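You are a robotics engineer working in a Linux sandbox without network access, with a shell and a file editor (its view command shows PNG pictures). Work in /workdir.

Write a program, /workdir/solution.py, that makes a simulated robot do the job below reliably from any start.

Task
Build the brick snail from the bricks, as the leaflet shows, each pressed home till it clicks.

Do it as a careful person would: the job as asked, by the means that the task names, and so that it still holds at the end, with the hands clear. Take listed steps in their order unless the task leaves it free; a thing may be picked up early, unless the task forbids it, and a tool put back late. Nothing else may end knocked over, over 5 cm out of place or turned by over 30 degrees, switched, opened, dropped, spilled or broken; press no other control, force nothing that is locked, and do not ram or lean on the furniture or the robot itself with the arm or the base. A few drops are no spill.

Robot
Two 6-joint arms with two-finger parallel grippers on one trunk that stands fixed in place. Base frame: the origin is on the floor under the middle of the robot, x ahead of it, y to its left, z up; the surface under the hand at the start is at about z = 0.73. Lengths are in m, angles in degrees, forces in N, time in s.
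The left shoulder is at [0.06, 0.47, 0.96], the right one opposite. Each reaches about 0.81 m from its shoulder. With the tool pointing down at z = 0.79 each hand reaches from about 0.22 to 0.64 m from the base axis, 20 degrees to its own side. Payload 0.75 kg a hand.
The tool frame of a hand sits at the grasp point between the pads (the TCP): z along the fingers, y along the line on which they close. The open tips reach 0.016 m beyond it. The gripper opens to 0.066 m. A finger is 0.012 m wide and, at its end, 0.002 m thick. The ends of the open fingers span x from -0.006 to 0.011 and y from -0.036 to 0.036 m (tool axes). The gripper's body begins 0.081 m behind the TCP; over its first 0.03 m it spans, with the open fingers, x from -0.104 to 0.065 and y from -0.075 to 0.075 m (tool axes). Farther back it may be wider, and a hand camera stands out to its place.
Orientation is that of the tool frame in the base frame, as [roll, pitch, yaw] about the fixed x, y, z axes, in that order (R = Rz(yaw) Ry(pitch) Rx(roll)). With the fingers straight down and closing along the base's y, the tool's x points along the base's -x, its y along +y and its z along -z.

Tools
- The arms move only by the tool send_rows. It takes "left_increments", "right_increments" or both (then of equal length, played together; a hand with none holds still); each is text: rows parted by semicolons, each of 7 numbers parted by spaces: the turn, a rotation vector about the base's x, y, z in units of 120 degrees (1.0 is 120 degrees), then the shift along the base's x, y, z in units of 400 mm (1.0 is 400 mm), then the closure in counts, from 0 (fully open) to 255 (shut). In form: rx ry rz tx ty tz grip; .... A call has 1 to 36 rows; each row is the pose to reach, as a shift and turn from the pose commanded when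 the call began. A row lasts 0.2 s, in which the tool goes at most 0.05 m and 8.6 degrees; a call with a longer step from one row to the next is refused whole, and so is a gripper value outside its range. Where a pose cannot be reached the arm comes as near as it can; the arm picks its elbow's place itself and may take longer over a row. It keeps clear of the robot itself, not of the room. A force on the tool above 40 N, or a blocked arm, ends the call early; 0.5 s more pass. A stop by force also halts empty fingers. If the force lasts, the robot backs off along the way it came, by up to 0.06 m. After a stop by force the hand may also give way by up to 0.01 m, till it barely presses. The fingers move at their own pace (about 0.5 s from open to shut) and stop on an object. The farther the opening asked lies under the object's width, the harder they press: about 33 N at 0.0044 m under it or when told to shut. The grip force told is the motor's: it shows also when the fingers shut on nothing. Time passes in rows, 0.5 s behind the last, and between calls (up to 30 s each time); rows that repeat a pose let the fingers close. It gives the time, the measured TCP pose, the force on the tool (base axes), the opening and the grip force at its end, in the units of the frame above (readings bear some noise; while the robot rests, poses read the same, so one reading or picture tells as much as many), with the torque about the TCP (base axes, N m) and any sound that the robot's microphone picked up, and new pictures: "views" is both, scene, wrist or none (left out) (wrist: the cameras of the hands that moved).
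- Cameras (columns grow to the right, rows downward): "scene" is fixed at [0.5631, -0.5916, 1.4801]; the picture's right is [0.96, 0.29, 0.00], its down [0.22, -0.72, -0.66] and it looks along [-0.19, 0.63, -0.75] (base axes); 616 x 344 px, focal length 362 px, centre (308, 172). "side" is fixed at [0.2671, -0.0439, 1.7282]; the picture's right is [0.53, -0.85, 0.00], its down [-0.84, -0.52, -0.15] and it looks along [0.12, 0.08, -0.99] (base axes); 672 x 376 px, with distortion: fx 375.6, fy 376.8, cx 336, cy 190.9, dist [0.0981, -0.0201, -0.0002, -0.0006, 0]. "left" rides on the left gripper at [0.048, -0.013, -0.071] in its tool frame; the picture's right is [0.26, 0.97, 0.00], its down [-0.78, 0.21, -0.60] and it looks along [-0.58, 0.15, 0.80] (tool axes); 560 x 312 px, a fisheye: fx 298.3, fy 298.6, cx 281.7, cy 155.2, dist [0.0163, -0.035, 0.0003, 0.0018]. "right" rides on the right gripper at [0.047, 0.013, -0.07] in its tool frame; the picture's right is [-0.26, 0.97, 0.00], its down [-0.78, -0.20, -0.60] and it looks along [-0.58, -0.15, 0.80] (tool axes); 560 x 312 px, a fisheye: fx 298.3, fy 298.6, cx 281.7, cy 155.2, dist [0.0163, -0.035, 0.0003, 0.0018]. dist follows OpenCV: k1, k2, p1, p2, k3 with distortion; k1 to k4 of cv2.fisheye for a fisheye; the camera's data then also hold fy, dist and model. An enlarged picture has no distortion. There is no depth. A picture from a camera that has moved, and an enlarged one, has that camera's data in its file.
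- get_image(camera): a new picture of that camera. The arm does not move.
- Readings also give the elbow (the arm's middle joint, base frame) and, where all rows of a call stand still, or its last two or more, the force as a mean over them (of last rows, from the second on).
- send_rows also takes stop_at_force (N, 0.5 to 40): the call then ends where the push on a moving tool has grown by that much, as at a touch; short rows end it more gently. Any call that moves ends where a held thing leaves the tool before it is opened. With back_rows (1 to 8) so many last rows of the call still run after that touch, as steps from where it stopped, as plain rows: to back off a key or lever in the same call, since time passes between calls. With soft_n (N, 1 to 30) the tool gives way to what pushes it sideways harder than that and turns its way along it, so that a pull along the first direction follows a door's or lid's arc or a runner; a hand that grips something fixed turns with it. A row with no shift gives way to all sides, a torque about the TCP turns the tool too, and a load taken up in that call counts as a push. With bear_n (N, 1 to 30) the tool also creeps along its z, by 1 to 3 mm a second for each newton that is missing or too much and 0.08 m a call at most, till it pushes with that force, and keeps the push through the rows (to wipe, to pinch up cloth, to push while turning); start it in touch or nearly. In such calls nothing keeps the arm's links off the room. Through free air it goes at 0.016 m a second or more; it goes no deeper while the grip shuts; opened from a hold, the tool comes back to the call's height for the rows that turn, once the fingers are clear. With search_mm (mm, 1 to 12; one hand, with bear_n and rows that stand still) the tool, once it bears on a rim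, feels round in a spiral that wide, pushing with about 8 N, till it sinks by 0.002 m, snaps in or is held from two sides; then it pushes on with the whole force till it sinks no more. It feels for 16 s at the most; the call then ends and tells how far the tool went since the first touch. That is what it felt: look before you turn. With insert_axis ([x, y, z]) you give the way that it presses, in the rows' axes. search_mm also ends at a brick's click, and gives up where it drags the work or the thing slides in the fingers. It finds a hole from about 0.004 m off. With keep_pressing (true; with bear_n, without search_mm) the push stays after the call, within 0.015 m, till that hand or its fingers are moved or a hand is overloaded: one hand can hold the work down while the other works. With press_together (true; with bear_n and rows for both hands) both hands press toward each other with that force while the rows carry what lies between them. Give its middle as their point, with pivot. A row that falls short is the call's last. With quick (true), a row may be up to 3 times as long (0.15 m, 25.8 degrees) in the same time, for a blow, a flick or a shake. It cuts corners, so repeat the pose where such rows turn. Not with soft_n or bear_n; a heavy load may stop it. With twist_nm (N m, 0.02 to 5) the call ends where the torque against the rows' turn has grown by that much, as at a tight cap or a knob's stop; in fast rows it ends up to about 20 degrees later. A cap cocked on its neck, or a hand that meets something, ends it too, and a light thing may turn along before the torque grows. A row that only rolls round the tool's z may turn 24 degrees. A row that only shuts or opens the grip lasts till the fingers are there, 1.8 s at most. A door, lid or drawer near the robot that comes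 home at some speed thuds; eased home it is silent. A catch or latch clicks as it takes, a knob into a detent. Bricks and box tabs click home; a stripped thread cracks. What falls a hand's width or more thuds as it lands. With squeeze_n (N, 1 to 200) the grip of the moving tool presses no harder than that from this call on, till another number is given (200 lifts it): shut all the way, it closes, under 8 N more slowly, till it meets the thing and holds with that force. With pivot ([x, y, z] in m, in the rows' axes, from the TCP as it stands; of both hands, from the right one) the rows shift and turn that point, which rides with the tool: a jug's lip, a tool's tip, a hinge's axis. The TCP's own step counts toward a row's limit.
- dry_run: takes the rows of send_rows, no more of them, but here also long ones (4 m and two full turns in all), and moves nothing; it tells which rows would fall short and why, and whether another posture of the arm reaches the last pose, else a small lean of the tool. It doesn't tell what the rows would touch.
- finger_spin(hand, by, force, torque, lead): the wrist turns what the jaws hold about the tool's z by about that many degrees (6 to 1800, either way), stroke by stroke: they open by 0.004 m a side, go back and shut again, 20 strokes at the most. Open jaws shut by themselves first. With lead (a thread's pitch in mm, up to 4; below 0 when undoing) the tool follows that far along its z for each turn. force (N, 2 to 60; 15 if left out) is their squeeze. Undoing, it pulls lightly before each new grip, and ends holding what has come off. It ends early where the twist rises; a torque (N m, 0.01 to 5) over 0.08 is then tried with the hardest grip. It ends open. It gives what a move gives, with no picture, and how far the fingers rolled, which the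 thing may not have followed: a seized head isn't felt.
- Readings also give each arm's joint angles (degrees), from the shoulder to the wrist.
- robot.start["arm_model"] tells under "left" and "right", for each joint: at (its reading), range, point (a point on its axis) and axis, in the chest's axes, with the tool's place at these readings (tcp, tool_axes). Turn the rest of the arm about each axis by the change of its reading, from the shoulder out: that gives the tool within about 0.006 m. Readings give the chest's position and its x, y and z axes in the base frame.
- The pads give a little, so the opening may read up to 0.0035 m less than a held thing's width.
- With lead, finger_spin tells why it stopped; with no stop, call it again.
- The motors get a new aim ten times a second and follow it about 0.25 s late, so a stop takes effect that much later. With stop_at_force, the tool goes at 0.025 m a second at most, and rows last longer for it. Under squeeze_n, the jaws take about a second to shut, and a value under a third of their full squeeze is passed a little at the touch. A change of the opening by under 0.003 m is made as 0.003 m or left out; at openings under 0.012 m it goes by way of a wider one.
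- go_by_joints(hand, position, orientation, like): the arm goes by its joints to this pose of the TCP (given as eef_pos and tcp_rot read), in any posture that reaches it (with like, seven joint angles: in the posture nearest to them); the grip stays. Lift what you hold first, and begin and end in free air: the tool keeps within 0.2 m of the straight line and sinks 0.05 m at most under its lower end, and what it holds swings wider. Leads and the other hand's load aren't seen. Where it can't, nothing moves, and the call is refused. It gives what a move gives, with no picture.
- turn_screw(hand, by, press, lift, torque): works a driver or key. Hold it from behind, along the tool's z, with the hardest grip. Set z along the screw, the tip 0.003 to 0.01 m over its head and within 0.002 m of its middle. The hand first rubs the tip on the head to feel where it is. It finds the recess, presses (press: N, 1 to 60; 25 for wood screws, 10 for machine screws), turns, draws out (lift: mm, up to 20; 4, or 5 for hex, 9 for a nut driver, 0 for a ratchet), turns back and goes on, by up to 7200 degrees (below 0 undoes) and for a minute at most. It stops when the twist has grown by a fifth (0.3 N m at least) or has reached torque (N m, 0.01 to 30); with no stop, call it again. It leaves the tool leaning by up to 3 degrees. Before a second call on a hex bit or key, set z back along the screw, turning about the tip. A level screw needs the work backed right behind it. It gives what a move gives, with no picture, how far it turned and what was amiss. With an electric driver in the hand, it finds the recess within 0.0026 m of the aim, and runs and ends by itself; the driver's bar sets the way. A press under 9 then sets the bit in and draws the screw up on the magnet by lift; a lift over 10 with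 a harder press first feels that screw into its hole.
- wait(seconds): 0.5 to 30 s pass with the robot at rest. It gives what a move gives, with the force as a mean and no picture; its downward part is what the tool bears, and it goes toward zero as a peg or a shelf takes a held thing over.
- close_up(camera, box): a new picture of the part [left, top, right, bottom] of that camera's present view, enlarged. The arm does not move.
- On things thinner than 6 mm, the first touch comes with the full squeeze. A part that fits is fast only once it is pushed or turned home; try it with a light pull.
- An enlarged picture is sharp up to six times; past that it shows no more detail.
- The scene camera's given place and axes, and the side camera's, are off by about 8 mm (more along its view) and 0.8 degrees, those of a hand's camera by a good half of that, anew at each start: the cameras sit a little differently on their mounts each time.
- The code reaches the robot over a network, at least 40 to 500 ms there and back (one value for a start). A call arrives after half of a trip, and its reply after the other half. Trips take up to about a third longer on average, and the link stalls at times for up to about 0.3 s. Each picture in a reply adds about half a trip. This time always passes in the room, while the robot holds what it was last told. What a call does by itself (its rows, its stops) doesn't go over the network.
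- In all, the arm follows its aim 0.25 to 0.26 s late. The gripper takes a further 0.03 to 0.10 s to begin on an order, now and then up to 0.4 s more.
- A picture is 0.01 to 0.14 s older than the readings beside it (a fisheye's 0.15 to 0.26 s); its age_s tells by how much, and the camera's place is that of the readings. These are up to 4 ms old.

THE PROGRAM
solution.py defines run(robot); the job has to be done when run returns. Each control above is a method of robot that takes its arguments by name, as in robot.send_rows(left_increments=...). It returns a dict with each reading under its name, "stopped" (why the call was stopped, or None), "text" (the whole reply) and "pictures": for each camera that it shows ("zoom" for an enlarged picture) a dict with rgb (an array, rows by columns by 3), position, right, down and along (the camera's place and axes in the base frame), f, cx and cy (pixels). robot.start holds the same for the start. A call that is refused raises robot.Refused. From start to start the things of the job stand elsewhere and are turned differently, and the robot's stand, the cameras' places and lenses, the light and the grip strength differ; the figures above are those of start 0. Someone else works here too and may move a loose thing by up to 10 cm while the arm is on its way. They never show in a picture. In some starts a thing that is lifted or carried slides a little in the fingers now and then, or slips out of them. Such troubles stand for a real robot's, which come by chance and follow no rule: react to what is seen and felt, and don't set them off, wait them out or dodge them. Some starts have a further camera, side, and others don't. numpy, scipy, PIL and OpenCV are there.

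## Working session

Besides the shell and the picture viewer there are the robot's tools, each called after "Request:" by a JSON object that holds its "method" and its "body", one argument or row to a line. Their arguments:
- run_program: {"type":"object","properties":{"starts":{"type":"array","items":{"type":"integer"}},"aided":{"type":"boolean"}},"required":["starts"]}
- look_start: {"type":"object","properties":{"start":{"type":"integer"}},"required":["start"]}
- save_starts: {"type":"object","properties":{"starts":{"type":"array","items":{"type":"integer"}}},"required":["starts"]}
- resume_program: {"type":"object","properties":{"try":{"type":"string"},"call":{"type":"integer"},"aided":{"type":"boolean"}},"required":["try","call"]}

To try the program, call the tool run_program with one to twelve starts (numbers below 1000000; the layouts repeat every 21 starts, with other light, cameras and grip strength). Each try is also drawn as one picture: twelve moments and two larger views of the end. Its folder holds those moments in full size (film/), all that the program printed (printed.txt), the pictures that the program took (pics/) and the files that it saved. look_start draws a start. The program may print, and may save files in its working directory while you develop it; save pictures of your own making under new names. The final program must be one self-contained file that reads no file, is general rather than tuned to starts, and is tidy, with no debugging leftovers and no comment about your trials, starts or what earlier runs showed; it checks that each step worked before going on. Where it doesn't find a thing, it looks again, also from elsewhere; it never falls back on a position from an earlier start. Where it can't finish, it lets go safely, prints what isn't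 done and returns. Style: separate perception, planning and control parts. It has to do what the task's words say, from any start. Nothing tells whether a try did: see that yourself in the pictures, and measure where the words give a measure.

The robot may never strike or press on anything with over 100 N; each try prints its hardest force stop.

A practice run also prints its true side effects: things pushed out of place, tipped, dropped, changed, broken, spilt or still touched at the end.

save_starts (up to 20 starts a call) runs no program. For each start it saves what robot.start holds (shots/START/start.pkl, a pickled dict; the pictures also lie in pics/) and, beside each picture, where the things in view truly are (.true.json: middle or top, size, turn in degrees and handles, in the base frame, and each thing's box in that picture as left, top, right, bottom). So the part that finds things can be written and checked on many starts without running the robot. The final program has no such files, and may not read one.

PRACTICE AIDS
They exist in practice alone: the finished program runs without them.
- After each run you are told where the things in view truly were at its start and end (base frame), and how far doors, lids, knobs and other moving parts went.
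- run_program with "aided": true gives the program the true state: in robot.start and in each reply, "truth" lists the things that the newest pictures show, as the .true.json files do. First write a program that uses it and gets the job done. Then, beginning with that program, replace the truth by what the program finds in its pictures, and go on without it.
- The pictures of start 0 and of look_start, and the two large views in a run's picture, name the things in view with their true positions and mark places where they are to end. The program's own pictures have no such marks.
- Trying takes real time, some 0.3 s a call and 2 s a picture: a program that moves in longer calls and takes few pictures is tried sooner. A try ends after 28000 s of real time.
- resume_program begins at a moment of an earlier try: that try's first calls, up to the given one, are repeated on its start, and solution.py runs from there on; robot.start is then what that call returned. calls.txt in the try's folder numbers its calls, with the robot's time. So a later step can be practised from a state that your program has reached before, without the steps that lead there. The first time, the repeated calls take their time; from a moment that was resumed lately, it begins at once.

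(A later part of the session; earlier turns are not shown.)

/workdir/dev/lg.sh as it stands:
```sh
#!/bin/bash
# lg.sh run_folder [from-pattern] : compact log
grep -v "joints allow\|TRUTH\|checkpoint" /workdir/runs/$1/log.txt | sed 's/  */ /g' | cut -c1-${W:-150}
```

```bash
cd /workdir && dev/lg.sh 022_start13 | grep "SETB\|SET \|mount\|RELAY\|=====\|SOUND\|TEXT\|TOP" | head -90
```

```text
===== yellow 2x4 brick
 mount 0.6167020312244529 [ 0.038 0.009 -0.057]
 SOUND heard: click
 SET yellow 2x4 brick attempts 2 heard: click
===== yellow 2x4 brick
 SOUND heard: click
 SET yellow 2x4 brick attempts 2 heard: click
===== yellow 2x2 slope
 SOUND heard: click
 SET yellow 2x2 slope attempts 3 heard: click
===== red 2x3 brick
 mount 0.6547422412278501 [ 0.042 -0.015 -0.068]
RELAY red 2x3 brick [0.56 0.038] left 3.86 0.0656 lean [ 0.174 -0.416]
 SOUND heard: click
 SET red 2x3 brick attempts 3 heard: click
===== white 2x3 brick
 SOUND heard: click
 SET white 2x3 brick attempts 3 heard: click
===== yellow 2x2 brick
RELAY yellow 2x2 brick [0.403 0.11 ] left 0.21 0.0476 lean [-0.174 0. ]
 SOUND heard: click
 SET yellow 2x2 brick attempts 2 heard: click
===== blue 2x4 brick
 SOUND heard: click
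 SET blue 2x4 brick attempts 4 heard: click
===== white 2x2 brick
 SOUND heard: click
 SET white 2x2 brick attempts 2 heard: click
===== red 2x2 slope
SETBACK the plate is not where it was seen
 SOUND heard: click
 SET red 2x2 slope attempts 2 heard: click
===== white 2x2 brick
 SOUND heard: click
 SET white 2x2 brick attempts 3 heard: click
===== red 2x2 slope
RELAY red 2x2 slope [0.38 0.247] left 0.05 0.0476 lean [0. 0.]
 SOUND heard: click
 SET red 2x2 slope attempts 2 heard: click
===== yellow 2x3 brick
RELAY yellow 2x3 brick [0.432 0.005] left 0.23 0.0636 lean [-0. -0.174]
SETBACK the fingers do not get down to the yellow 2x3 brick
RELAY yellow 2x3 brick [0.432 0.005] left 0.23 0.0636 lean [-0. -0.174]
 SOUND heard: click
 SET yellow 2x3 brick attempts 2 heard: click
===== black round
RELAY black round [0.55 0.13] left 0.23 0.0316 lean [-0.168 -0.045]
 SOUND heard: pop
SETBACK the plate is not where it was seen
SETBACK the plate is not where it was seen
 SOUND heard: click
SETBACK the plate is not where it was seen
```

```bash
cd /workdir && dev/lg.sh 022_start9 | grep -B13 -m1 SETBACK; grep checkpoint runs/022_start9/log.txt | cut -c1-250; dev/lg.sh 022_start3 | grep -B16 -m1 SETBACK;  dev/lg.sh 022_start12 | grep -B12 -m2 SETBACK | tail -14; grep checkpoint runs/022_start12/log.txt | cut -c1-250
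```

```text
 go [ 2.4 1.0 0.0 | -0.3 -0.4 0.2] t 150 w 0.0398 [4.3, 1.0, 0.7]
PICK yellow 2x4 brick [0.397 0.018] 0.35 0.0476
 go [ 1.3 -1.1 3.5 | -0.4 -0.8 0.0] t 156 w 0.0476 [-5.4, 7.2, 0.1]
 sight brick 4 rise 0 0.78 0.93 n361 [ -6.4 -9.4 0.2 | -0.3 -0.2 -1.1]
 pic 20 locate
 go [ 1.6 -2.6 4.0 | -0.3 -0.8 -0.0] t 157 w 0.0476 [-4.7, 5.5, 1.6]
 sight brick 4 rise 0 0.74 0.89 n361 [ -1.3 1.8 -1.4 | 0.2 0.0 0.1]
 pic 21 locate
 go [ -0.0 -0.4 2.2 | -0.2 -0.7 -0.1] t 158 w 0.0476 [0.1, -1.0, 1.6]
 go [ -0.3 0.1 -0.4 | -0.1 -0.2 -0.2] t 160 w 0.0476 [0.9, -1.7, 1.8]
 go [ 1.7 -3.0 3.4 | -0.5 -0.4 0.1] t 161 w 0.0476 [-5.2, 6.0, 2.2]
 go [ -0.9 0.9 -2.0 | 0.2 0.1 0.1] t 162 w 0.0476 [0.9, -1.4, 2.2]
 go [ 2.1 -3.0 2.3 | -0.7 -0.6 0.1] t 164 w 0.0476 [-0.9, 1.0, 1.7]
SETBACK the fingers do not get down to the yellow 2x4 brick
  checkpoint 11.8 [1.    0.488 0.624 1.    0.792 1.05 ] [1.    0.488 0.624 1.    1.094 1.063] [ 0.     0.285 -0.349  0.     0.376 -0.124] [ 0.     0.285 -0.349  0.     0.147 -0.157]
  checkpoint 111.0 [0.599 0.92  1.189 0.97  1.646 1.268] [1.    0.488 0.624 1.    1.094 1.063] [ 0.031 -0.385  0.082  0.007 -0.09  -0.049] [ 0.     0.285 -0.349  0.     0.147 -0.157]
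 mount 0.6385714932357778 [ 0.049 -0.012 -0.081]
 sight brick 2 rise 0 0.79 0.88 n230 [ 2.0 0.6 0.3 | 0.3 -0.2 -1.1]
 pic 1 locate
RELAY yellow 2x3 brick [0.4 0.073] left 0.06 0.0636 lean [0. 0.]
 go [ 2.6 -2.3 3.3 | -0.1 -0.5 0.0] t 32 w 0.066 [-5.6, 4.9, 1.4]
 sight brick 3 rise 0 0.82 0.93 n291 [ -0.6 0.4 -1.3 | 0.4 0.6 0.1]
 pic 2 locate
 go [ 3.5 -2.6 2.8 | -0.2 -0.8 -0.1] t 34 w 0.066 [0.9, -1.7, 1.4]
 sight brick 3 rise 0 0.77 0.91 n291 [ 0.6 0.2 0.9 | 0.0 0.3 -0.0]
 pic 3 locate
 go [ 2.5 -1.5 2.2 | -0.1 -0.6 -0.1] t 36 w 0.066 [1.1, -1.1, 3.4]
 go [ -1.7 1.5 -1.5 | 0.2 0.4 -0.2] t 37 w 0.066 [-1.0, 0.4, 1.4]
 go [ 0.3 1.1 -1.2 | 0.1 -0.1 0.0] t 39 w 0.066 [2.3, -2.1, 1.0]
 go [ 3.0 -4.0 5.7 | -0.7 -0.8 -0.1] t 40 w 0.066 [-2.0, 2.5, 2.2]
 go [ -3.5 3.4 -3.5 | 0.7 0.5 -0.0] t 42 w 0.066 [-1.0, 0.2, 1.5]
 go [ 3.4 -3.9 2.0 | -0.4 -0.3 0.0] t 43 w 0.066 [-4.4, 5.2, 1.5]
SETBACK the fingers do not get down to the yellow 2x3 brick
--
RELAY yellow 2x4 brick [ 0.276 -0.09 ] right 0.08 0.0476 lean [-0. 0.]
 go [ 2.6 5.7 2.4 | 0.8 -0.6 -0.0] t 123 w 0.048 [-2.5, -5.1, 1.6]
 sight brick 4 rise 0 0.63 0.77 n361 [ -3.1 4.7 1.1 | 0.0 -0.4 -0.4]
 pic 14 locate
 go [ -1.2 1.3 0.0 | 0.3 -0.2 -0.0] t 124 w 0.048 [0.2, 0.7, 2.8]
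 sight brick 4 rise 0 0.59 0.76 n361 [ -0.3 0.5 -0.4 | -0.1 0.0 -0.1]
 pic 15 locate
 go [ 2.1 6.1 2.0 | 0.7 -0.4 0.0] t 126 w 0.048 [-2.3, -5.1, 2.0]
 go [ -1.3 -0.7 -0.3 | -0.2 0.1 0.2] t 128 w 0.048 [0.5, 1.1, 2.0]
 go [ 0.5 2.2 2.8 | 0.1 -0.0 0.1] t 129 w 0.048 [-2.1, -3.8, 2.2]
 go [ -0.8 -2.1 -1.8 | -0.4 0.2 -0.3] t 130 w 0.048 [-1.1, -1.6, 2.3]
 go [ 2.5 4.8 2.3 | 0.9 -0.3 0.0] t 132 w 0.048 [-3.2, -4.1, 1.7]
SETBACK the fingers do not get down to the yellow 2x4 brick
  checkpoint 11.6 [1.    0.9   0.8   1.    0.709 1.157] [1.    0.733 0.621 1.    0.938 1.127] [ 0.     0.055 -0.183  0.    -0.059 -0.392] [ 0.     0.147 -0.349  0.     0.267 -0.318]
  checkpoint 55.9 [1.028 0.968 1.469 0.979 0.897 1.836] [1.    0.733 0.621 1.    0.938 1.127] [-0.036 -0.332 -0.009  0.438  0.051 -0.494] [ 0.     0.147 -0.349  0.     0.267 -0.318]
```

```bash
cd /workdir && dev/lg.sh 022_start3 | grep -B16 -m1 "SETBACK the plate"; echo; dev/lg.sh 022_start13 | grep -B14 -m1 "SETBACK the plate"; echo; dev/lg.sh 022_start13 | grep -B32 -A22 -m1 "pop" | grep -v "pic\|sight"
```

```text
 pic 11 locate
 go [ 3.9 -3.6 2.1 | -0.4 -0.0 0.2] t 139 w 0.0416 [-3.5, 3.0, 2.4]
 sight brick 4 rise 0 0.78 0.90 n361 [ -0.5 -0.0 0.3 | 0.3 -0.1 0.0]
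 pic 12 locate
 go [ 3.9 -2.3 0.9 | -0.5 -0.4 -0.1] t 140 w 0.0416 [1.3, -0.8, 2.3]
 go [ 0.7 -0.1 -0.3 | 0.1 -0.2 -0.0] t 142 w 0.0416 [0.8, -0.3, 1.3]
 go [ 0.4 -0.9 -0.4 | -0.1 -0.0 -0.2] t 143 w 0.0416 [0.0, -0.1, 3.2]
 shut 0.0304 32.8
 go [ 2.3 -1.9 -1.8 | -0.0 -0.1 -0.0] t 146 w 0.0304 [-0.9, 0.7, -4.0]
 held 0.75 n335 [ -0.2 0.2 -0.7 | -0.1 -0.3 -0.1]
 go [ 4.8 -2.4 5.7 | -0.5 -1.7 -0.1] t 152 w 0.0304 [-7.5, 5.1, 0.5]
 held 0.72 n335 [ 0.0 -0.1 -0.2 | 0.2 -0.0 0.1]
 sight plate 12 rise 0 0.44 0.63 n543 [ -15.9 -17.8 1.7 | 0.0 0.8 0.1]
 sight plate 12 rise 0.006 0.48 0.69 n582 [ -23.3 -32.2 1.6 | -0.0 0.9 0.1]
 sight plate 12 rise -0.006 0.27 0.44 n562 [ -18.1 -20.5 -7.7 | -1.1 1.1 2.0]
 pic 13 lost
SETBACK the plate is not where it was seen

 sight plate 12 rise 0 0.70 0.81 n1031 [ 0.8 0.8 -0.4 | 0.0 0.1 -0.1]
 pic 73 site
 REL [ -0.2 -1.6 3.9 | 0.7 0.6 0.6]
 push 0 [1.3, 1.3, -1.5] xyz [ 386.013 -115.682 823.748] w 0.0305
 go [ -0.9 -0.4 0.1 | -0.0 -0.1 0.0] t 460 w 0.0305 [1.7, 2.9, -5.3]
 held 0.61 n122 [ 0.0 0.1 -0.2 | -0.4 -0.1 -0.0]
 sight plate 12 rise 0 0.25 0.24 n957 [ -0.6 -1.5 3.0 | 0.4 -0.2 -0.4]
 sight plate 12 rise 0.006 0.51 0.55 n1042 [ -0.8 -2.2 7.7 | 2.8 -0.4 -0.2]
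 sight plate 12 rise -0.006 0.21 0.20 n973 [ -5.3 -2.3 -5.4 | 0.3 0.7 1.1]
 pic 74 lost
 sight plate 12 rise 0 0.24 0.27 n975 [ -1.0 -18.5 3.4 | 0.5 -0.5 -1.0]
 sight plate 12 rise 0.006 0.51 0.55 n1042 [ -0.8 -2.2 7.7 | 2.8 -0.4 -0.2]
 sight plate 12 rise -0.006 0.20 0.20 n978 [ 0.2 -18.3 -5.6 | 0.7 -0.8 -2.1]
 pic 75 lost
SETBACK the plate is not where it was seen

 go [ -0.1 -1.3 -0.8 | -0.4 0.4 0.0] t 785 w 0.0314 [-1.4, -2.2, 2.2]
 shut 0.0144 33.4
 go [ 1.1 2.1 1.7 | 0.2 -0.3 0.0] t 787 w 0.0144 [0.6, 1.4, -3.9]
 held 0.62 n55 [ -0.5 -0.1 0.4 | 0.6 0.1 -0.0]
 go [ 1.4 1.1 -0.6 | 0.7 -0.0 -0.2] t 791 w 0.0144 [5.3, 3.3, -0.5]
 held 0.62 n55 [ -0.1 -0.1 0.4 | 0.0 1.2 -0.0]
 go [ 1.4 0.4 0.3 | 0.3 0.1 0.2] t 794 w 0.0144 [1.0, 0.0, 2.9]
 held 0.61 n56 [ 0.0 0.0 0.2 | -0.0 0.5 -0.1]
 REL [ -0.8 2.5 3.7 | 0.1 0.1 -0.1]
 go [ 0.1 0.1 0.2 | 0.1 0.2 0.1] t 799 w 0.0144 [4.5, 3.8, -2.8]
 held 0.62 n55 [ -0.0 -0.0 -0.1 | 0.0 -0.2 -0.1]
 REL [ -1.1 0.7 3.7 | 0.1 0.2 -0.1]
 push 2.0 [3.2, 2.1, 8.8] xyz [ 372.235 -248.138 825.154] w 0.0144
 push 3.5 [3.3, 1.6, 9.2] xyz [ 372.233 -248.336 825.154] w 0.0144
 push 5.0 [4.2, 1.3, 12.3] xyz [ 372.234 -248.337 825.054] w 0.0144
 held 0.60 n55 [ 0.3 -0.0 -0.3 | 0.2 0.3 -0.1]
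 REL [ -1.3 0.7 3.6 | -0.0 0.0 -0.1]
 go [ 0.3 -0.3 0.5 | -0.1 -0.2 0.2] t 809 w 0.0144 [4.3, 3.5, -2.6]
 held 0.61 n56 [ -0.3 0.1 0.3 | -0.2 -0.1 -0.1]
 REL [ -0.9 0.7 3.4 | 0.1 0.1 0.2]
 push 2.0 [0.1, -0.3, 5.3] xyz [ 371.185 -249.496 824.773] w 0.0144
 push 3.5 [3.4, 1.0, 10.9] xyz [ 371.185 -249.703 824.676] w 0.0144
 SOUND heard: pop
 push 5.0 [4.0, 2.0, 11.3] xyz [ 371.087 -250.112 824.565] w 0.0144
 held 0.62 n55 [ 0.1 -0.1 -0.1 | 0.2 -0.2 0.0]
 REL [ -0.1 -0.1 3.2 | 0.3 -0.4 0.2]
 push 6.5 [2.5, 1.0, 9.9] xyz [ 370.856 -250.883 824.25 ] w 0.0144
 held 0.61 n55 [ 0.1 0.1 -0.1 | -0.1 0.0 0.0]
 REL [ 0.7 -0.3 2.9 | 0.3 0.0 0.3]
 go [ -0.8 -0.9 -0.1 | -0.1 0.2 0.1] t 820 w 0.0144 [4.9, 3.9, -2.9]
 held 0.63 n55 [ -0.2 0.0 0.2 | -0.0 0.1 -0.1]
 REL [ -0.3 0.5 3.0 | -0.2 0.2 -0.0]
 push 2.0 [2.6, 1.7, 5.8] xyz [ 372.615 -248.655 824.473] w 0.0144
 push 3.5 [4.7, 2.7, 11.8] xyz [ 372.514 -248.854 824.472] w 0.0144
 push 5.0 [4.5, 3.3, 13.5] xyz [ 372.517 -249.064 824.363] w 0.0144
 held 0.61 n55 [ 0.2 -0.1 -0.2 | 0.2 0.0 -0.2]
 REL [ -0.0 0.4 2.8 | -0.0 0.1 0.2]
```

```bash
cd /workdir; ls; wc -l src/*.py dev/*.py
```

```text
__pycache__
dev
pics
runs
shots
solution.py
src
start0
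  104 src/a_geometry.py
  146 src/b_shapes.py
  192 src/c_tracking.py
   87 src/d_hand_eye.py
   55 src/f_kinematics.py
  259 src/g_plans.py
  223 src/h_arm.py
  250 src/i_hand.py
  126 src/k_job.py
   34 dev/aid.py
   35 dev/base0.py
   90 dev/base1.py
   35 dev/dbg.py
   36 dev/e_coll.py
    9 dev/e_fing.py
   30 dev/e_fric.py
   29 dev/e_fric2.py
   15 dev/e_id.py
   21 dev/e_lock.py
   16 dev/e_rep.py
   13 dev/e_round.py
   28 dev/e_round2.py
   32 dev/e_snap.py
   52 dev/lib.py
   10 dev/mont.py
   14 dev/plot.py
   21 dev/simplan.py
 1962 total
```

```bash
cd /workdir; cat src/a_geometry.py src/b_shapes.py
```

```text
"""Builds the brick snail of the leaflet with two soft arms, guided by the hand cameras."""
import itertools
from collections import namedtuple
from dataclasses import dataclass

import cv2
import numpy as np
from scipy.spatial import ConvexHull
from scipy.spatial.transform import Rotation

cv2.setNumThreads(1)

# ======================================================================================
# Geometry. Poses are 4x4 matrices; lengths are in metres, angles in radians.
# ======================================================================================

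MM = 0.001
DEG = np.pi / 180
UP = np.array([0.0, 0.0, 1.0])
TABLE = 0.73


def pose(rotation=None, place=(0, 0, 0)):
    out = np.eye(4)
    if rotation is not None:
        out[:3, :3] = rotation
    out[:3, 3] = place
    return out


def turn(vector):
    return cv2.Rodrigues(np.array(vector, float))[0]


def turn_vector(rotation):
    return Rotation.from_matrix(rotation[:3, :3]).as_rotvec()


def shift(x=0.0, y=0.0, z=0.0):
    return pose(None, (x, y, z))


def flat_pose(x, y, z, yaw):
    return pose(turn(UP * yaw), (x, y, z))


def levelled(frame, z=TABLE):
    return flat_pose(frame[0, 3], frame[1, 3], z, yaw_of(frame))


def raised(frame, by):
    return shift(z=by) @ frame


def inverse(frame):
    rotation = frame[:3, :3].T
    return pose(rotation, -rotation @ frame[:3, 3])


def apply(frame, points):
    return np.asarray(points) @ frame[:3, :3].T + frame[:3, 3]


def nudged(frame, step):
    """The frame after a shift and a turn about its own origin, both in the outer axes."""
    return pose(turn(step[3:]) @ frame[:3, :3], frame[:3, 3] + step[:3])


def difference(goal, frame):
    """The step for which nudged(frame, step) is goal."""
    return np.r_[goal[:3, 3] - frame[:3, 3], turn_vector(goal[:3, :3] @ frame[:3, :3].T)]


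def yaw_of(frame):
    return np.arctan2(frame[1, 0] - frame[0, 1], frame[0, 0] + frame[1, 1])


def tilt_of(frame):
    return np.arccos(np.clip(frame[2, 2], -1, 1))


def apart(a, b):
    """The level distance between two poses."""
    return norm(a[:2, 3] - b[:2, 3])


def wrap(angle, period=2 * np.pi):
    return (angle + period / 2) % period - period / 2


def norm(vector):
    return float(np.linalg.norm(vector))


def unit(vectors):
    return vectors / (np.linalg.norm(vectors, axis=-1, keepdims=True) + 1e-12)


def covariance(across, upward, tilt, yaw):
    return np.diag(np.array([across, across, upward, tilt, tilt, yaw]) ** 2)


def box_corners(low, high):
    return np.array(list(itertools.product(*zip(low, high))), float)


# ======================================================================================
# The parts. A part's frame is in the middle of its underside, x along it, z up.
# ======================================================================================

PITCH = 16 * MM
BRICK_HEIGHT = 19.2 * MM
PLATE_HEIGHT = 6.4 * MM
STUD_HEIGHT = 4.4 * MM
STUD_OUTER = 4.6 * MM
STUD_INNER = 2.95 * MM
SLOPE_LIP = 7.4 * MM
SEAM = 0.2 * MM
BEVEL = 0.15 * MM


class Shape:
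    """A convex body with hollow studs on top, and points along the edges that show."""

    def __init__(self, corners, studs=(), spacing=2.5 * MM, rim_points=12):
        self.corners = np.array(corners, float)
        self.studs = np.array(studs, float).reshape(-1, 3)
        self.planes = self._planes()
        rows = self._body_edges(spacing) + self._stud_edges(rim_points)
        self.point, self.along, self.face_a, self.face_b, self.polarity = map(np.array, zip(*rows))
        self.on_stud = self.polarity != 0
        # Creases too blunt to show count only where they form the outline.
        self.sharp = self.on_stud | ((self.face_a * self.face_b).sum(1) < 0.8)

    def _planes(self):
        planes = []
        for plane in ConvexHull(self.corners).equations:
            if not any(np.allclose(plane, other, atol=1e-6) for other in planes):
                planes.append(plane)
        return np.array(planes)

    def _body_edges(self, spacing):
        on_plane = np.abs(self.corners @ self.planes[:, :3].T + self.planes[:, 3]) < 1e-6
        rows = []
        for i, j in itertools.combinations(range(len(self.corners)), 2):
            faces = self.planes[on_plane[i] & on_plane[j], :3]
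            if len(faces) == 2:
                start, span = self.corners[i], self.corners[j] - self.corners[i]
                count = max(1, round(norm(span) / spacing))
                rows += [(start + span * (k + 0.5) / count, unit(span), *faces, 0) for k in range(count)]
        return rows

    def _stud_edges(self, count):
        """A stud's rim is lighter than its hole and than the ground round it."""
        rows = []
        for stud, k in itertools.product(self.studs, range(count)):
            angle = 2 * np.pi * (k + 0.5) / count
            outward = np.array([np.cos(angle), np.sin(angle), 0])
            rows.append((stud + STUD_INNER * outward, np.cross(UP, outward), UP, UP, 1))
            rows.append((stud + STUD_OUTER * outward, np.cross(UP, outward), UP, UP, -1))
        return rows

    def facing(self, eye):
        """Which edge points face an eye at this place, given in the shape's frame."""
        sight = eye - self.point
        a, b = (sight * self.face_a).sum(1) > 0, (sight * self.face_b).sum(1) > 0
        return np.where(self.sharp, a | b, a ^ b)

    def hides(self, eye, points, margin=0.0):
        """Which points lie behind the body as seen from the eye; all in the shape's frame."""
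        gap = self.planes[:, :3] @ eye + self.planes[:, 3] - margin
        rate = (points - eye) @ self.planes[:, :3].T
        reach = -gap / np.where(np.abs(rate) < 1e-12, 1e-12, rate)
        enters = np.where(rate < 0, reach, 0).max(1)
        leaves = np.where(rate >= 0, reach, 1).min(1)
        return enters < np.minimum(leaves, 1)


class Kind(Shape):
    """One kind of part. Turned by a multiple of `symmetry` about z it looks the same."""

    def __init__(self, form, columns, rows=2, height=BRICK_HEIGHT):
        self.form, self.columns, self.height = form, columns, height
        self.half = np.array([columns, rows]) * PITCH / 2 - SEAM
        x, y = self.half
        grid = [(PITCH * (i - (columns - 1) / 2), PITCH * (j - (rows - 1) / 2), height + STUD_HEIGHT)
                for i in range(columns) for j in range(rows)]
        self.sockets = np.array(grid) * (1, 1, 0)
        corners = box_corners((-x, -y, 0), (x, y, height))
        self.symmetry = np.pi / 2 if columns == rows else np.pi
        if form == "slope":
            outline = [(x, 0), (-x, 0), (-x, height), (0, height), (x, SLOPE_LIP)]
            corners = [(u, side, z) for u, z in outline for side in (-y, y)]
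            grid = [stud for stud in grid if stud[0] < 0]
            self.symmetry = 2 * np.pi
        elif form == "round":
            angles = np.arange(20) * np.pi / 10
            corners = [((x - BEVEL) * np.cos(a), (x - BEVEL) * np.sin(a), z) for a in angles for z in (0, height)]
            self.symmetry = 0
        super().__init__(corners, grid, rim_points=8 if form == "plate" else 16)
        self.alone = [(self, np.eye(4))]

    def twins(self, steps=12):
        """The turns that leave the part looking the same."""
        return [flat_pose(0, 0, 0, yaw) for yaw in np.arange(0, 2 * np.pi - 1e-6, self.symmetry or 2 * np.pi / steps)]


PLATE = Kind("plate", 12, 6, PLATE_HEIGHT)
TWO, THREE, FOUR = Kind("brick", 2), Kind("brick", 3), Kind("brick", 4)
SLOPE = Kind("slope", 2)
ROUND = Kind("round", 1, 1)


@dataclass(eq=False)
class Piece:
    colour: str
    kind: Kind
    pose: np.ndarray

    def matches(self, other):
        return self.colour == other.colour and self.kind is other.kind

    def __str__(self):
        size = "" if self.kind is ROUND else f"2x{self.kind.columns} "
        return f"{self.colour} {size}{self.kind.form}"


def seat(colour, kind, layer, column, row=2.5, yaw=0.0):
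    """A brick's place in the plate's frame; `column` is the first one that it covers."""
    x, y = (column + (kind.columns - 1) / 2 - 5.5) * PITCH, (row - 2.5) * PITCH
    return Piece(colour, kind, flat_pose(x, y, PLATE_HEIGHT + layer * BRICK_HEIGHT, yaw))


# The leaflet's steps 2 to 7, one to a line. Step 1 is the bare plate.
LEAFLET = [
    seat("yellow", FOUR, 0, 7), seat("yellow", FOUR, 0, 3), seat("yellow", SLOPE, 0, 1, yaw=np.pi),
    seat("red", THREE, 1, 2), seat("white", THREE, 1, 5), seat("yellow", TWO, 1, 9),
    seat("blue", FOUR, 2, 4), seat("white", TWO, 2, 2),
    seat("red", SLOPE, 3, 2, yaw=np.pi), seat("white", TWO, 3, 4), seat("red", SLOPE, 3, 6),
    seat("yellow", THREE, 2, 9),
    seat("black", ROUND, 3, 11, row=2), seat("black", ROUND, 3, 11, row=3),
]


def footing(place):
    """The middle of the studs that a brick of the leaflet stands on, in the plate's frame."""
    studs = np.concatenate([PLATE.studs] + [apply(other.pose, other.kind.studs) for other in LEAFLET])
    sockets = apply(place.pose, place.kind.sockets)
    filled = np.linalg.norm(sockets[:, None] + UP * STUD_HEIGHT - studs, axis=2).min(1) < 1 * MM
    return sockets[filled].mean(0)
```

```bash
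cd /workdir; cat src/c_tracking.py src/d_hand_eye.py
```

```text
# ======================================================================================
# Perception: fitting a known shape to the edges in a picture.
# ======================================================================================

Fit = namedtuple("Fit", "pose score stud_score count information")


class View:
    """An undistorted picture. `frame` is the camera's pose, as well as it is known."""

    def __init__(self, picture):
        self.rgb = np.ascontiguousarray(picture["rgb"][..., :3], np.uint8)
        self.focal = float(picture["f"])
        self.centre = np.array([picture["cx"], picture["cy"]]) - 0.5
        axes = np.array([picture["right"], picture["down"], picture["along"]], float).T
        self.frame = pose(Rotation.from_matrix(axes).as_matrix(), picture["position"])
        self.size = np.array(self.rgb.shape[1::-1])
        self.log = np.log(self.rgb.astype(np.float32) + 10)
        level = cv2.GaussianBlur(self.rgb.astype(np.float32), (0, 0), 4) + 10
        self.slopes = [slope / level for slope in gradients(self.rgb.astype(np.float32), 0.8)]
        self.blocked = np.zeros(self.rgb.shape[:2], np.uint8)

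    def project(self, points):
        """Pixels of points that are given in the camera's frame."""
        return points[..., :2] / np.maximum(points[..., 2:], 1e-4) * self.focal + self.centre

    def pixels(self, points):
        return self.project(apply(inverse(self.frame), points))

    def ground(self, pixels, height):
        """Where the rays through these pixels meet the level plane at this height."""
        flat = (np.asarray(pixels, float) - self.centre) / self.focal
        rays = np.concatenate([flat, np.ones_like(flat[..., :1])], -1) @ self.frame[:3, :3].T
        return self.frame[:3, 3] + rays * (height - self.frame[2, 3]) / np.minimum(rays[..., 2:], -1e-3)

    def shows(self, pixels, border=3):
        inside = ((pixels > border) & (pixels < self.size - 1 - border)).all(-1)
        index = np.clip(np.rint(pixels), 0, self.size - 1).astype(int)
        return inside & (self.blocked[index[..., 1], index[..., 0]] == 0)

    def block(self, corners, grow=0):
        """Marks the outline of a convex body, given in the camera's frame, as out of sight."""
        outline = cv2.convexHull(np.clip(self.project(corners), -2e4, 2e4).astype(np.int32))
        cv2.fillConvexPoly(self.blocked, outline, 1)
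        if grow:
            cv2.polylines(self.blocked, [outline], True, 1, 2 * grow)


def gradients(image, blur):
    soft = cv2.GaussianBlur(image, (0, 0), blur)
    return [cv2.Sobel(soft, cv2.CV_32F, *order, scale=0.125) for order in ((1, 0), (0, 1))]


def lookup(image, pixels):
    pixels = pixels.astype(np.float32)
    return cv2.remap(image, pixels[..., 0], pixels[..., 1], cv2.INTER_LINEAR, borderMode=cv2.BORDER_REPLICATE)


Edges = namedtuple("Edges", "point along polarity")


def edges_in_sight(view, bodies, frame, screens=()):
    """Edge points of a rigid group of (shape, pose) at `frame` in the camera's frame.

    `screens` are further (shape, pose in the camera's frame) that may hide them.
    """
    placed = [(shape, frame @ place) for shape, place in bodies]
    found = []
    for k, ((shape, place), (_, seen)) in enumerate(zip(bodies, placed)):
        keep = np.flatnonzero(shape.facing(inverse(seen)[:3, 3]))
        points = apply(seen, shape.point[keep])
        free = view.shows(view.project(points)) & (points[:, 2] > 0.01)
        keep, points = keep[free], points[free]
        others = [(other, -0.3 * MM) for other in placed[:k] + placed[k + 1:]] + [(s, 1.5 * MM) for s in screens]
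        for (other, at), margin in others:
            back = inverse(at)
            free = ~other.hides(back[:3, 3], apply(back, points), margin)
            keep, points = keep[free], points[free]
        found.append((apply(place, shape.point[keep]), shape.along[keep] @ place[:3, :3].T, shape.polarity[keep]))
    return Edges(*map(np.concatenate, zip(*found)))


def edge_normals(view, points, along):
    """Pixels of edge points and the unit normals there; on a stud's rim they point outward."""
    pixels = view.project(points)
    tangent = unit(view.project(points + 1e-4 * along) - pixels)
    return pixels, np.c_[-tangent[:, 1], tangent[:, 0]]


def edge_candidates(view, pixels, normals, polarity, reach, count=4):
    """The strongest edges along each normal: their offsets in pixels and their weights."""
    steps = np.arange(-int(reach) - 2, int(reach) + 3)
    spots = pixels[:, None] + steps[None, :, None] * normals[:, None]
    gx, gy = (lookup(slope, spots) for slope in view.slopes)
    nx, ny = normals[:, 0, None, None], normals[:, 1, None, None]
    across, sideways = gx * nx + gy * ny, gy * nx - gx * ny
    signed = across.mean(2) * polarity[:, None]
    strength = np.where(polarity[:, None] != 0, signed, np.sqrt((across ** 2).mean(2)))
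    clean = strength - 1.2 * np.sqrt((sideways ** 2).mean(2))
    before, at, after = strength[:, :-2], strength[:, 1:-1], strength[:, 2:]
    peak = np.where((at > before) & (at >= after), np.maximum(clean[:, 1:-1] - 0.004, 0), 0)
    offset = steps[1:-1] + 0.5 * (before - after) / np.minimum(before + after - 2 * at, -1e-6)
    best = np.argsort(-peak, axis=1)[:, :count]
    peak = np.take_along_axis(peak, best, 1)
    return np.where(peak > 0, np.take_along_axis(offset, best, 1), 0), peak / (peak + 0.03)


def spread(frame, across=30 * MM, upward=30 * MM, tilt=15 * DEG, yaw=30 * DEG):
    """Information matrix of a guess at `frame`, from how far it may be off in its own axes."""
    axes = np.kron(np.eye(2), frame[:3, :3])
    return axes @ np.diag(np.array([across, across, upward, tilt, tilt, yaw]) ** -2.0) @ axes.T


def refine(view, bodies, frame, slack=2 * MM, prior=None, screens=()):
    """Moves a rigid group, in the camera's frame, until its edges lie on those in the picture."""
    anchor, stiffness = prior or (frame, spread(frame))
    information = np.zeros((6, 6))
    edges = edges_in_sight(view, bodies, frame, screens)
    if len(edges.point) < 12:
        return Fit(frame, 0.0, 0.0, 0, information)
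    scale = view.focal / np.median(apply(frame, edges.point)[:, 2])
    finest = max(0.7, 0.12 * MM * scale)
    for width in np.geomspace(max(slack * scale / 2, finest), finest, 4):
        pixels, normals = edge_normals(view, apply(frame, edges.point), edges.along @ frame[:3, :3].T)
        offsets, weights = edge_candidates(view, pixels, normals, edges.polarity, 2.5 * width + 1)
        for _ in range(4):
            points = apply(frame, edges.point)
            gaps = offsets - ((view.project(points) - pixels) * normals).sum(1)[:, None]
            belief = weights * np.exp(-0.5 * (gaps / width) ** 2)
            share = belief / (belief.sum(1, keepdims=True) + 0.15)
            depth = points[:, 2:]
            pull = np.c_[normals, -(normals * points[:, :2]).sum(1, keepdims=True) / depth] * view.focal / depth
            jacobian = np.c_[pull, np.cross(points - frame[:3, 3], pull)] / (2 * width)
            information = jacobian.T @ (jacobian * share.sum(1, keepdims=True))
            push = jacobian.T @ (share * gaps).sum(1) / (2 * width) + stiffness @ difference(anchor, frame)
            frame = nudged(frame, np.linalg.solve(information + stiffness, push))
    support = (np.sqrt(weights) * np.exp(-0.5 * (gaps / (1.5 * finest)) ** 2)).max(1)
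    holes = edges.polarity > 0
    return Fit(frame, support.mean(), support[holes].mean() if holes.any() else 0.0, len(support), information)


class Search:
    """Slides shapes over a top view of the picture round one spot, to find where their edges fit."""

    BINS = 16

    def __init__(self, view, spot, radius, extent, grain):
        self.view, self.spot, self.grain = view, np.array(spot, float), grain
        self.steps = int(radius / grain) + 1
        self.middle = self.steps + int(extent / grain) + 2
        ticks = np.arange(-2 * self.middle, 2 * self.middle + 2) * grain / 2 - grain / 4
        grid = np.stack([*np.meshgrid(ticks, ticks), np.zeros((len(ticks),) * 2)], -1)
        pixels = view.pixels(grid + self.spot)
        top = cv2.resize(lookup(view.log, pixels), None, fx=0.5, fy=0.5, interpolation=cv2.INTER_AREA)
        self.maps = self._responses(top, view.shows(pixels[::2, ::2]))

    def _responses(self, top, valid):
        """For each direction: how much like a rim (signed) and like any edge each pixel is."""
        gx, gy = gradients(top, 0.6)
        maps = np.empty((2, self.BINS, *valid.shape), np.float32)
        for k in range(self.BINS // 2):
            cos, sin = np.float32([np.cos(2 * np.pi * k / self.BINS), np.sin(2 * np.pi * k / self.BINS)])
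            across = gx * cos + gy * sin
            penalty = 0.7 * np.sqrt(((gy * cos - gx * sin) ** 2).mean(2)) + 0.004
            rise, size = across.mean(2), np.sqrt((across ** 2).mean(2))
            for slot, raw in (((1, k), rise), ((1, k + self.BINS // 2), -rise), ((0, k), size)):
                raw = np.maximum(raw - penalty, 0)
                maps[slot] = cv2.GaussianBlur(np.where(valid, raw / (raw + 0.05), np.float32(0.15)), (0, 0), 0.7)
            maps[0, k + self.BINS // 2] = maps[0, k]
        return maps

    def best(self, bodies, frame, screens=(), most=260):
        """The best level shift of a group that is guessed at `frame` (base frame): score and pose."""
        view = self.view
        seen = inverse(view.frame) @ frame
        edges = edges_in_sight(view, bodies, seen, screens)
        if len(edges.point) < 12:
            return 0.0, frame
        pick = np.random.default_rng(0).permutation(len(edges.point))[:most]
        points, along, polarity = (field[pick] for field in edges)
        start, ahead = (view.ground(view.project(apply(seen, p)), self.spot[2]) for p in (points, points + 1e-4 * along))
        angle = np.arctan2(*(ahead - start)[:, 1::-1].T) - np.pi / 2 + np.pi * (polarity < 0)
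        bins = np.rint(angle / (2 * np.pi) * self.BINS).astype(int) % self.BINS
        cells = np.rint((start - self.spot)[:, :2] / self.grain).astype(int) + self.middle - self.steps
        width = 2 * self.steps + 1
        total = np.zeros((width, width), np.float32)
        for (u, v), k, signed in zip(np.clip(cells, 0, 2 * (self.middle - self.steps)), bins, polarity != 0):
            total += self.maps[int(signed), k, v:v + width, u:u + width]
        v, u = np.unravel_index(total.argmax(), total.shape)
        return total[v, u] / len(bins), shift((u - self.steps) * self.grain, (v - self.steps) * self.grain) @ frame


# ======================================================================================
# Perception: the hand in its own camera.
# ======================================================================================

FINGER_TIP = 16 * MM
FINGER_WEDGE = MM * np.array([(5.2, 0, 16), (-5.2, 0, 16), (-24.8, 5.3, -40), (-24.8, 26.1, -40), (16.2, 26.1, -40)])
FINGER_KNUCKLE = MM * np.array([(13.9 + 11.6 * np.cos(a), y, -52.2 + 11.6 * np.sin(a))
                                for a in np.arange(12) * np.pi / 6 for y in (4.4, 23.6)])
FINGER_ROOT = MM * box_corners((-25, 3, -58), (10, 27, -40))


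def on_fingers(points, opening):
    """Points of one finger, placed on both, in the tool's frame."""
    return [(points + (0, opening / 2, 0)) * (1, side, 1) for side in (1, -1)]


def block_fingers(view, mount, opening):
    for part in (FINGER_WEDGE, FINGER_KNUCKLE, FINGER_ROOT):
        for corners in on_fingers(part, opening):
            view.block(apply(inverse(mount), corners), grow=3)


def finger_outline(view, mount, opening):
    """Points on the outline of the finger ends (camera frame) and the outward normals in the picture."""
    points, normals = [], []
    for corners in on_fingers(FINGER_WEDGE, opening):
        corners = apply(inverse(mount), corners)
        pixels = view.project(corners)
        ring = ConvexHull(pixels).vertices
        for i, j in zip(ring, np.roll(ring, -1)):
            if min(i, j) < 2:
                i, j = sorted((i, j))
                normal = unit(pixels[j] - pixels[i])[::-1] * (1, -1)
                normal *= np.sign(normal @ (pixels[i] - pixels.mean(0)))
                for share in np.linspace(0.1, 0.9, 10) if j < 2 else np.linspace(0.02, 0.4, 20):
                    points.append(corners[i] + share * (corners[j] - corners[i]))
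                    normals.append(normal)
    return np.array(points), np.array(normals)


def fit_mount(views, mount, opening):
    """The camera's true place on the hand, from the outline of the dark fingers, and how well the worse one fits.

    Of views from several places the brightest pixels are taken, so that dark things behind drop out.
    """
    view = views[0]
    grey = np.max([other.rgb.mean(2) for other in views], axis=0).astype(np.float32)
    grey /= np.median(grey[:len(grey) // 2])
    for step, blur in ((2.5 * MM, 3.5), (0.6 * MM, 1.5), (0.15 * MM, 0.8)):
        points, normals = finger_outline(view, mount, opening)
        offsets = np.array(list(itertools.product(range(-9, 10), repeat=3))) * step
        pixels = view.project(points - offsets[:, None])
        gx, gy = (lookup(slope, pixels) for slope in gradients(grey, blur))
        rise = gx * normals[:, 0] + gy * normals[:, 1] - np.abs(gy * normals[:, 0] - gx * normals[:, 1])
        scores = rise / (np.abs(rise) + 0.1 / blur)
        best = scores.mean(1).argmax()
        mount = mount @ shift(*offsets[best])
    return mount, min(half.mean() for half in np.array_split(scores[best], 2))


def between_the_pads(seen, kind):
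    """The pose in the tool's frame that a part takes when the pads shut on it."""
    if kind is PLATE:
        return seen
    if kind is ROUND:
        across = unit(np.array([0, 1, 0]) - seen[1, 2] * seen[:3, 2])
    else:
        across = max((sign * axis for axis in seen[:3, :3].T for sign in (1, -1)), key=lambda axis: axis[1])
    middle = apply(seen, UP * kind.height / 2)
    return shift(middle[0], 0, middle[2]) @ pose(turn(np.cross(across, (0, 1, 0)))) @ shift(*-middle) @ seen


def fit_held(view, kind, mount, held):
    """Fits a brick in the fingers. If it has slid, other places along the pads are tried."""
    def attempt(guess):
        start = inverse(mount) @ guess
        prior = start, spread(start, 3 * MM, 3 * MM, 3 * DEG, 3 * DEG)
        return refine(view, kind.alone, refine(view, kind.alone, start, 2.5 * MM, prior).pose, 0.7 * MM, prior)

    best = attempt(held)
    if best.score < 0.62:
        slides = itertools.product((-6, -3, 0, 3, 6), (-3, 0, 3, 6), (-20, -10, 0, 10, 20))
        others = [attempt(pose(turn((0, tilt * DEG, 0)), (x * MM, 0, z * MM)) @ held) for x, z, tilt in slides]
        best = max([best] + [fit for fit in others if fit.score > best.score + 0.04], key=lambda fit: fit.score)
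    return best
```

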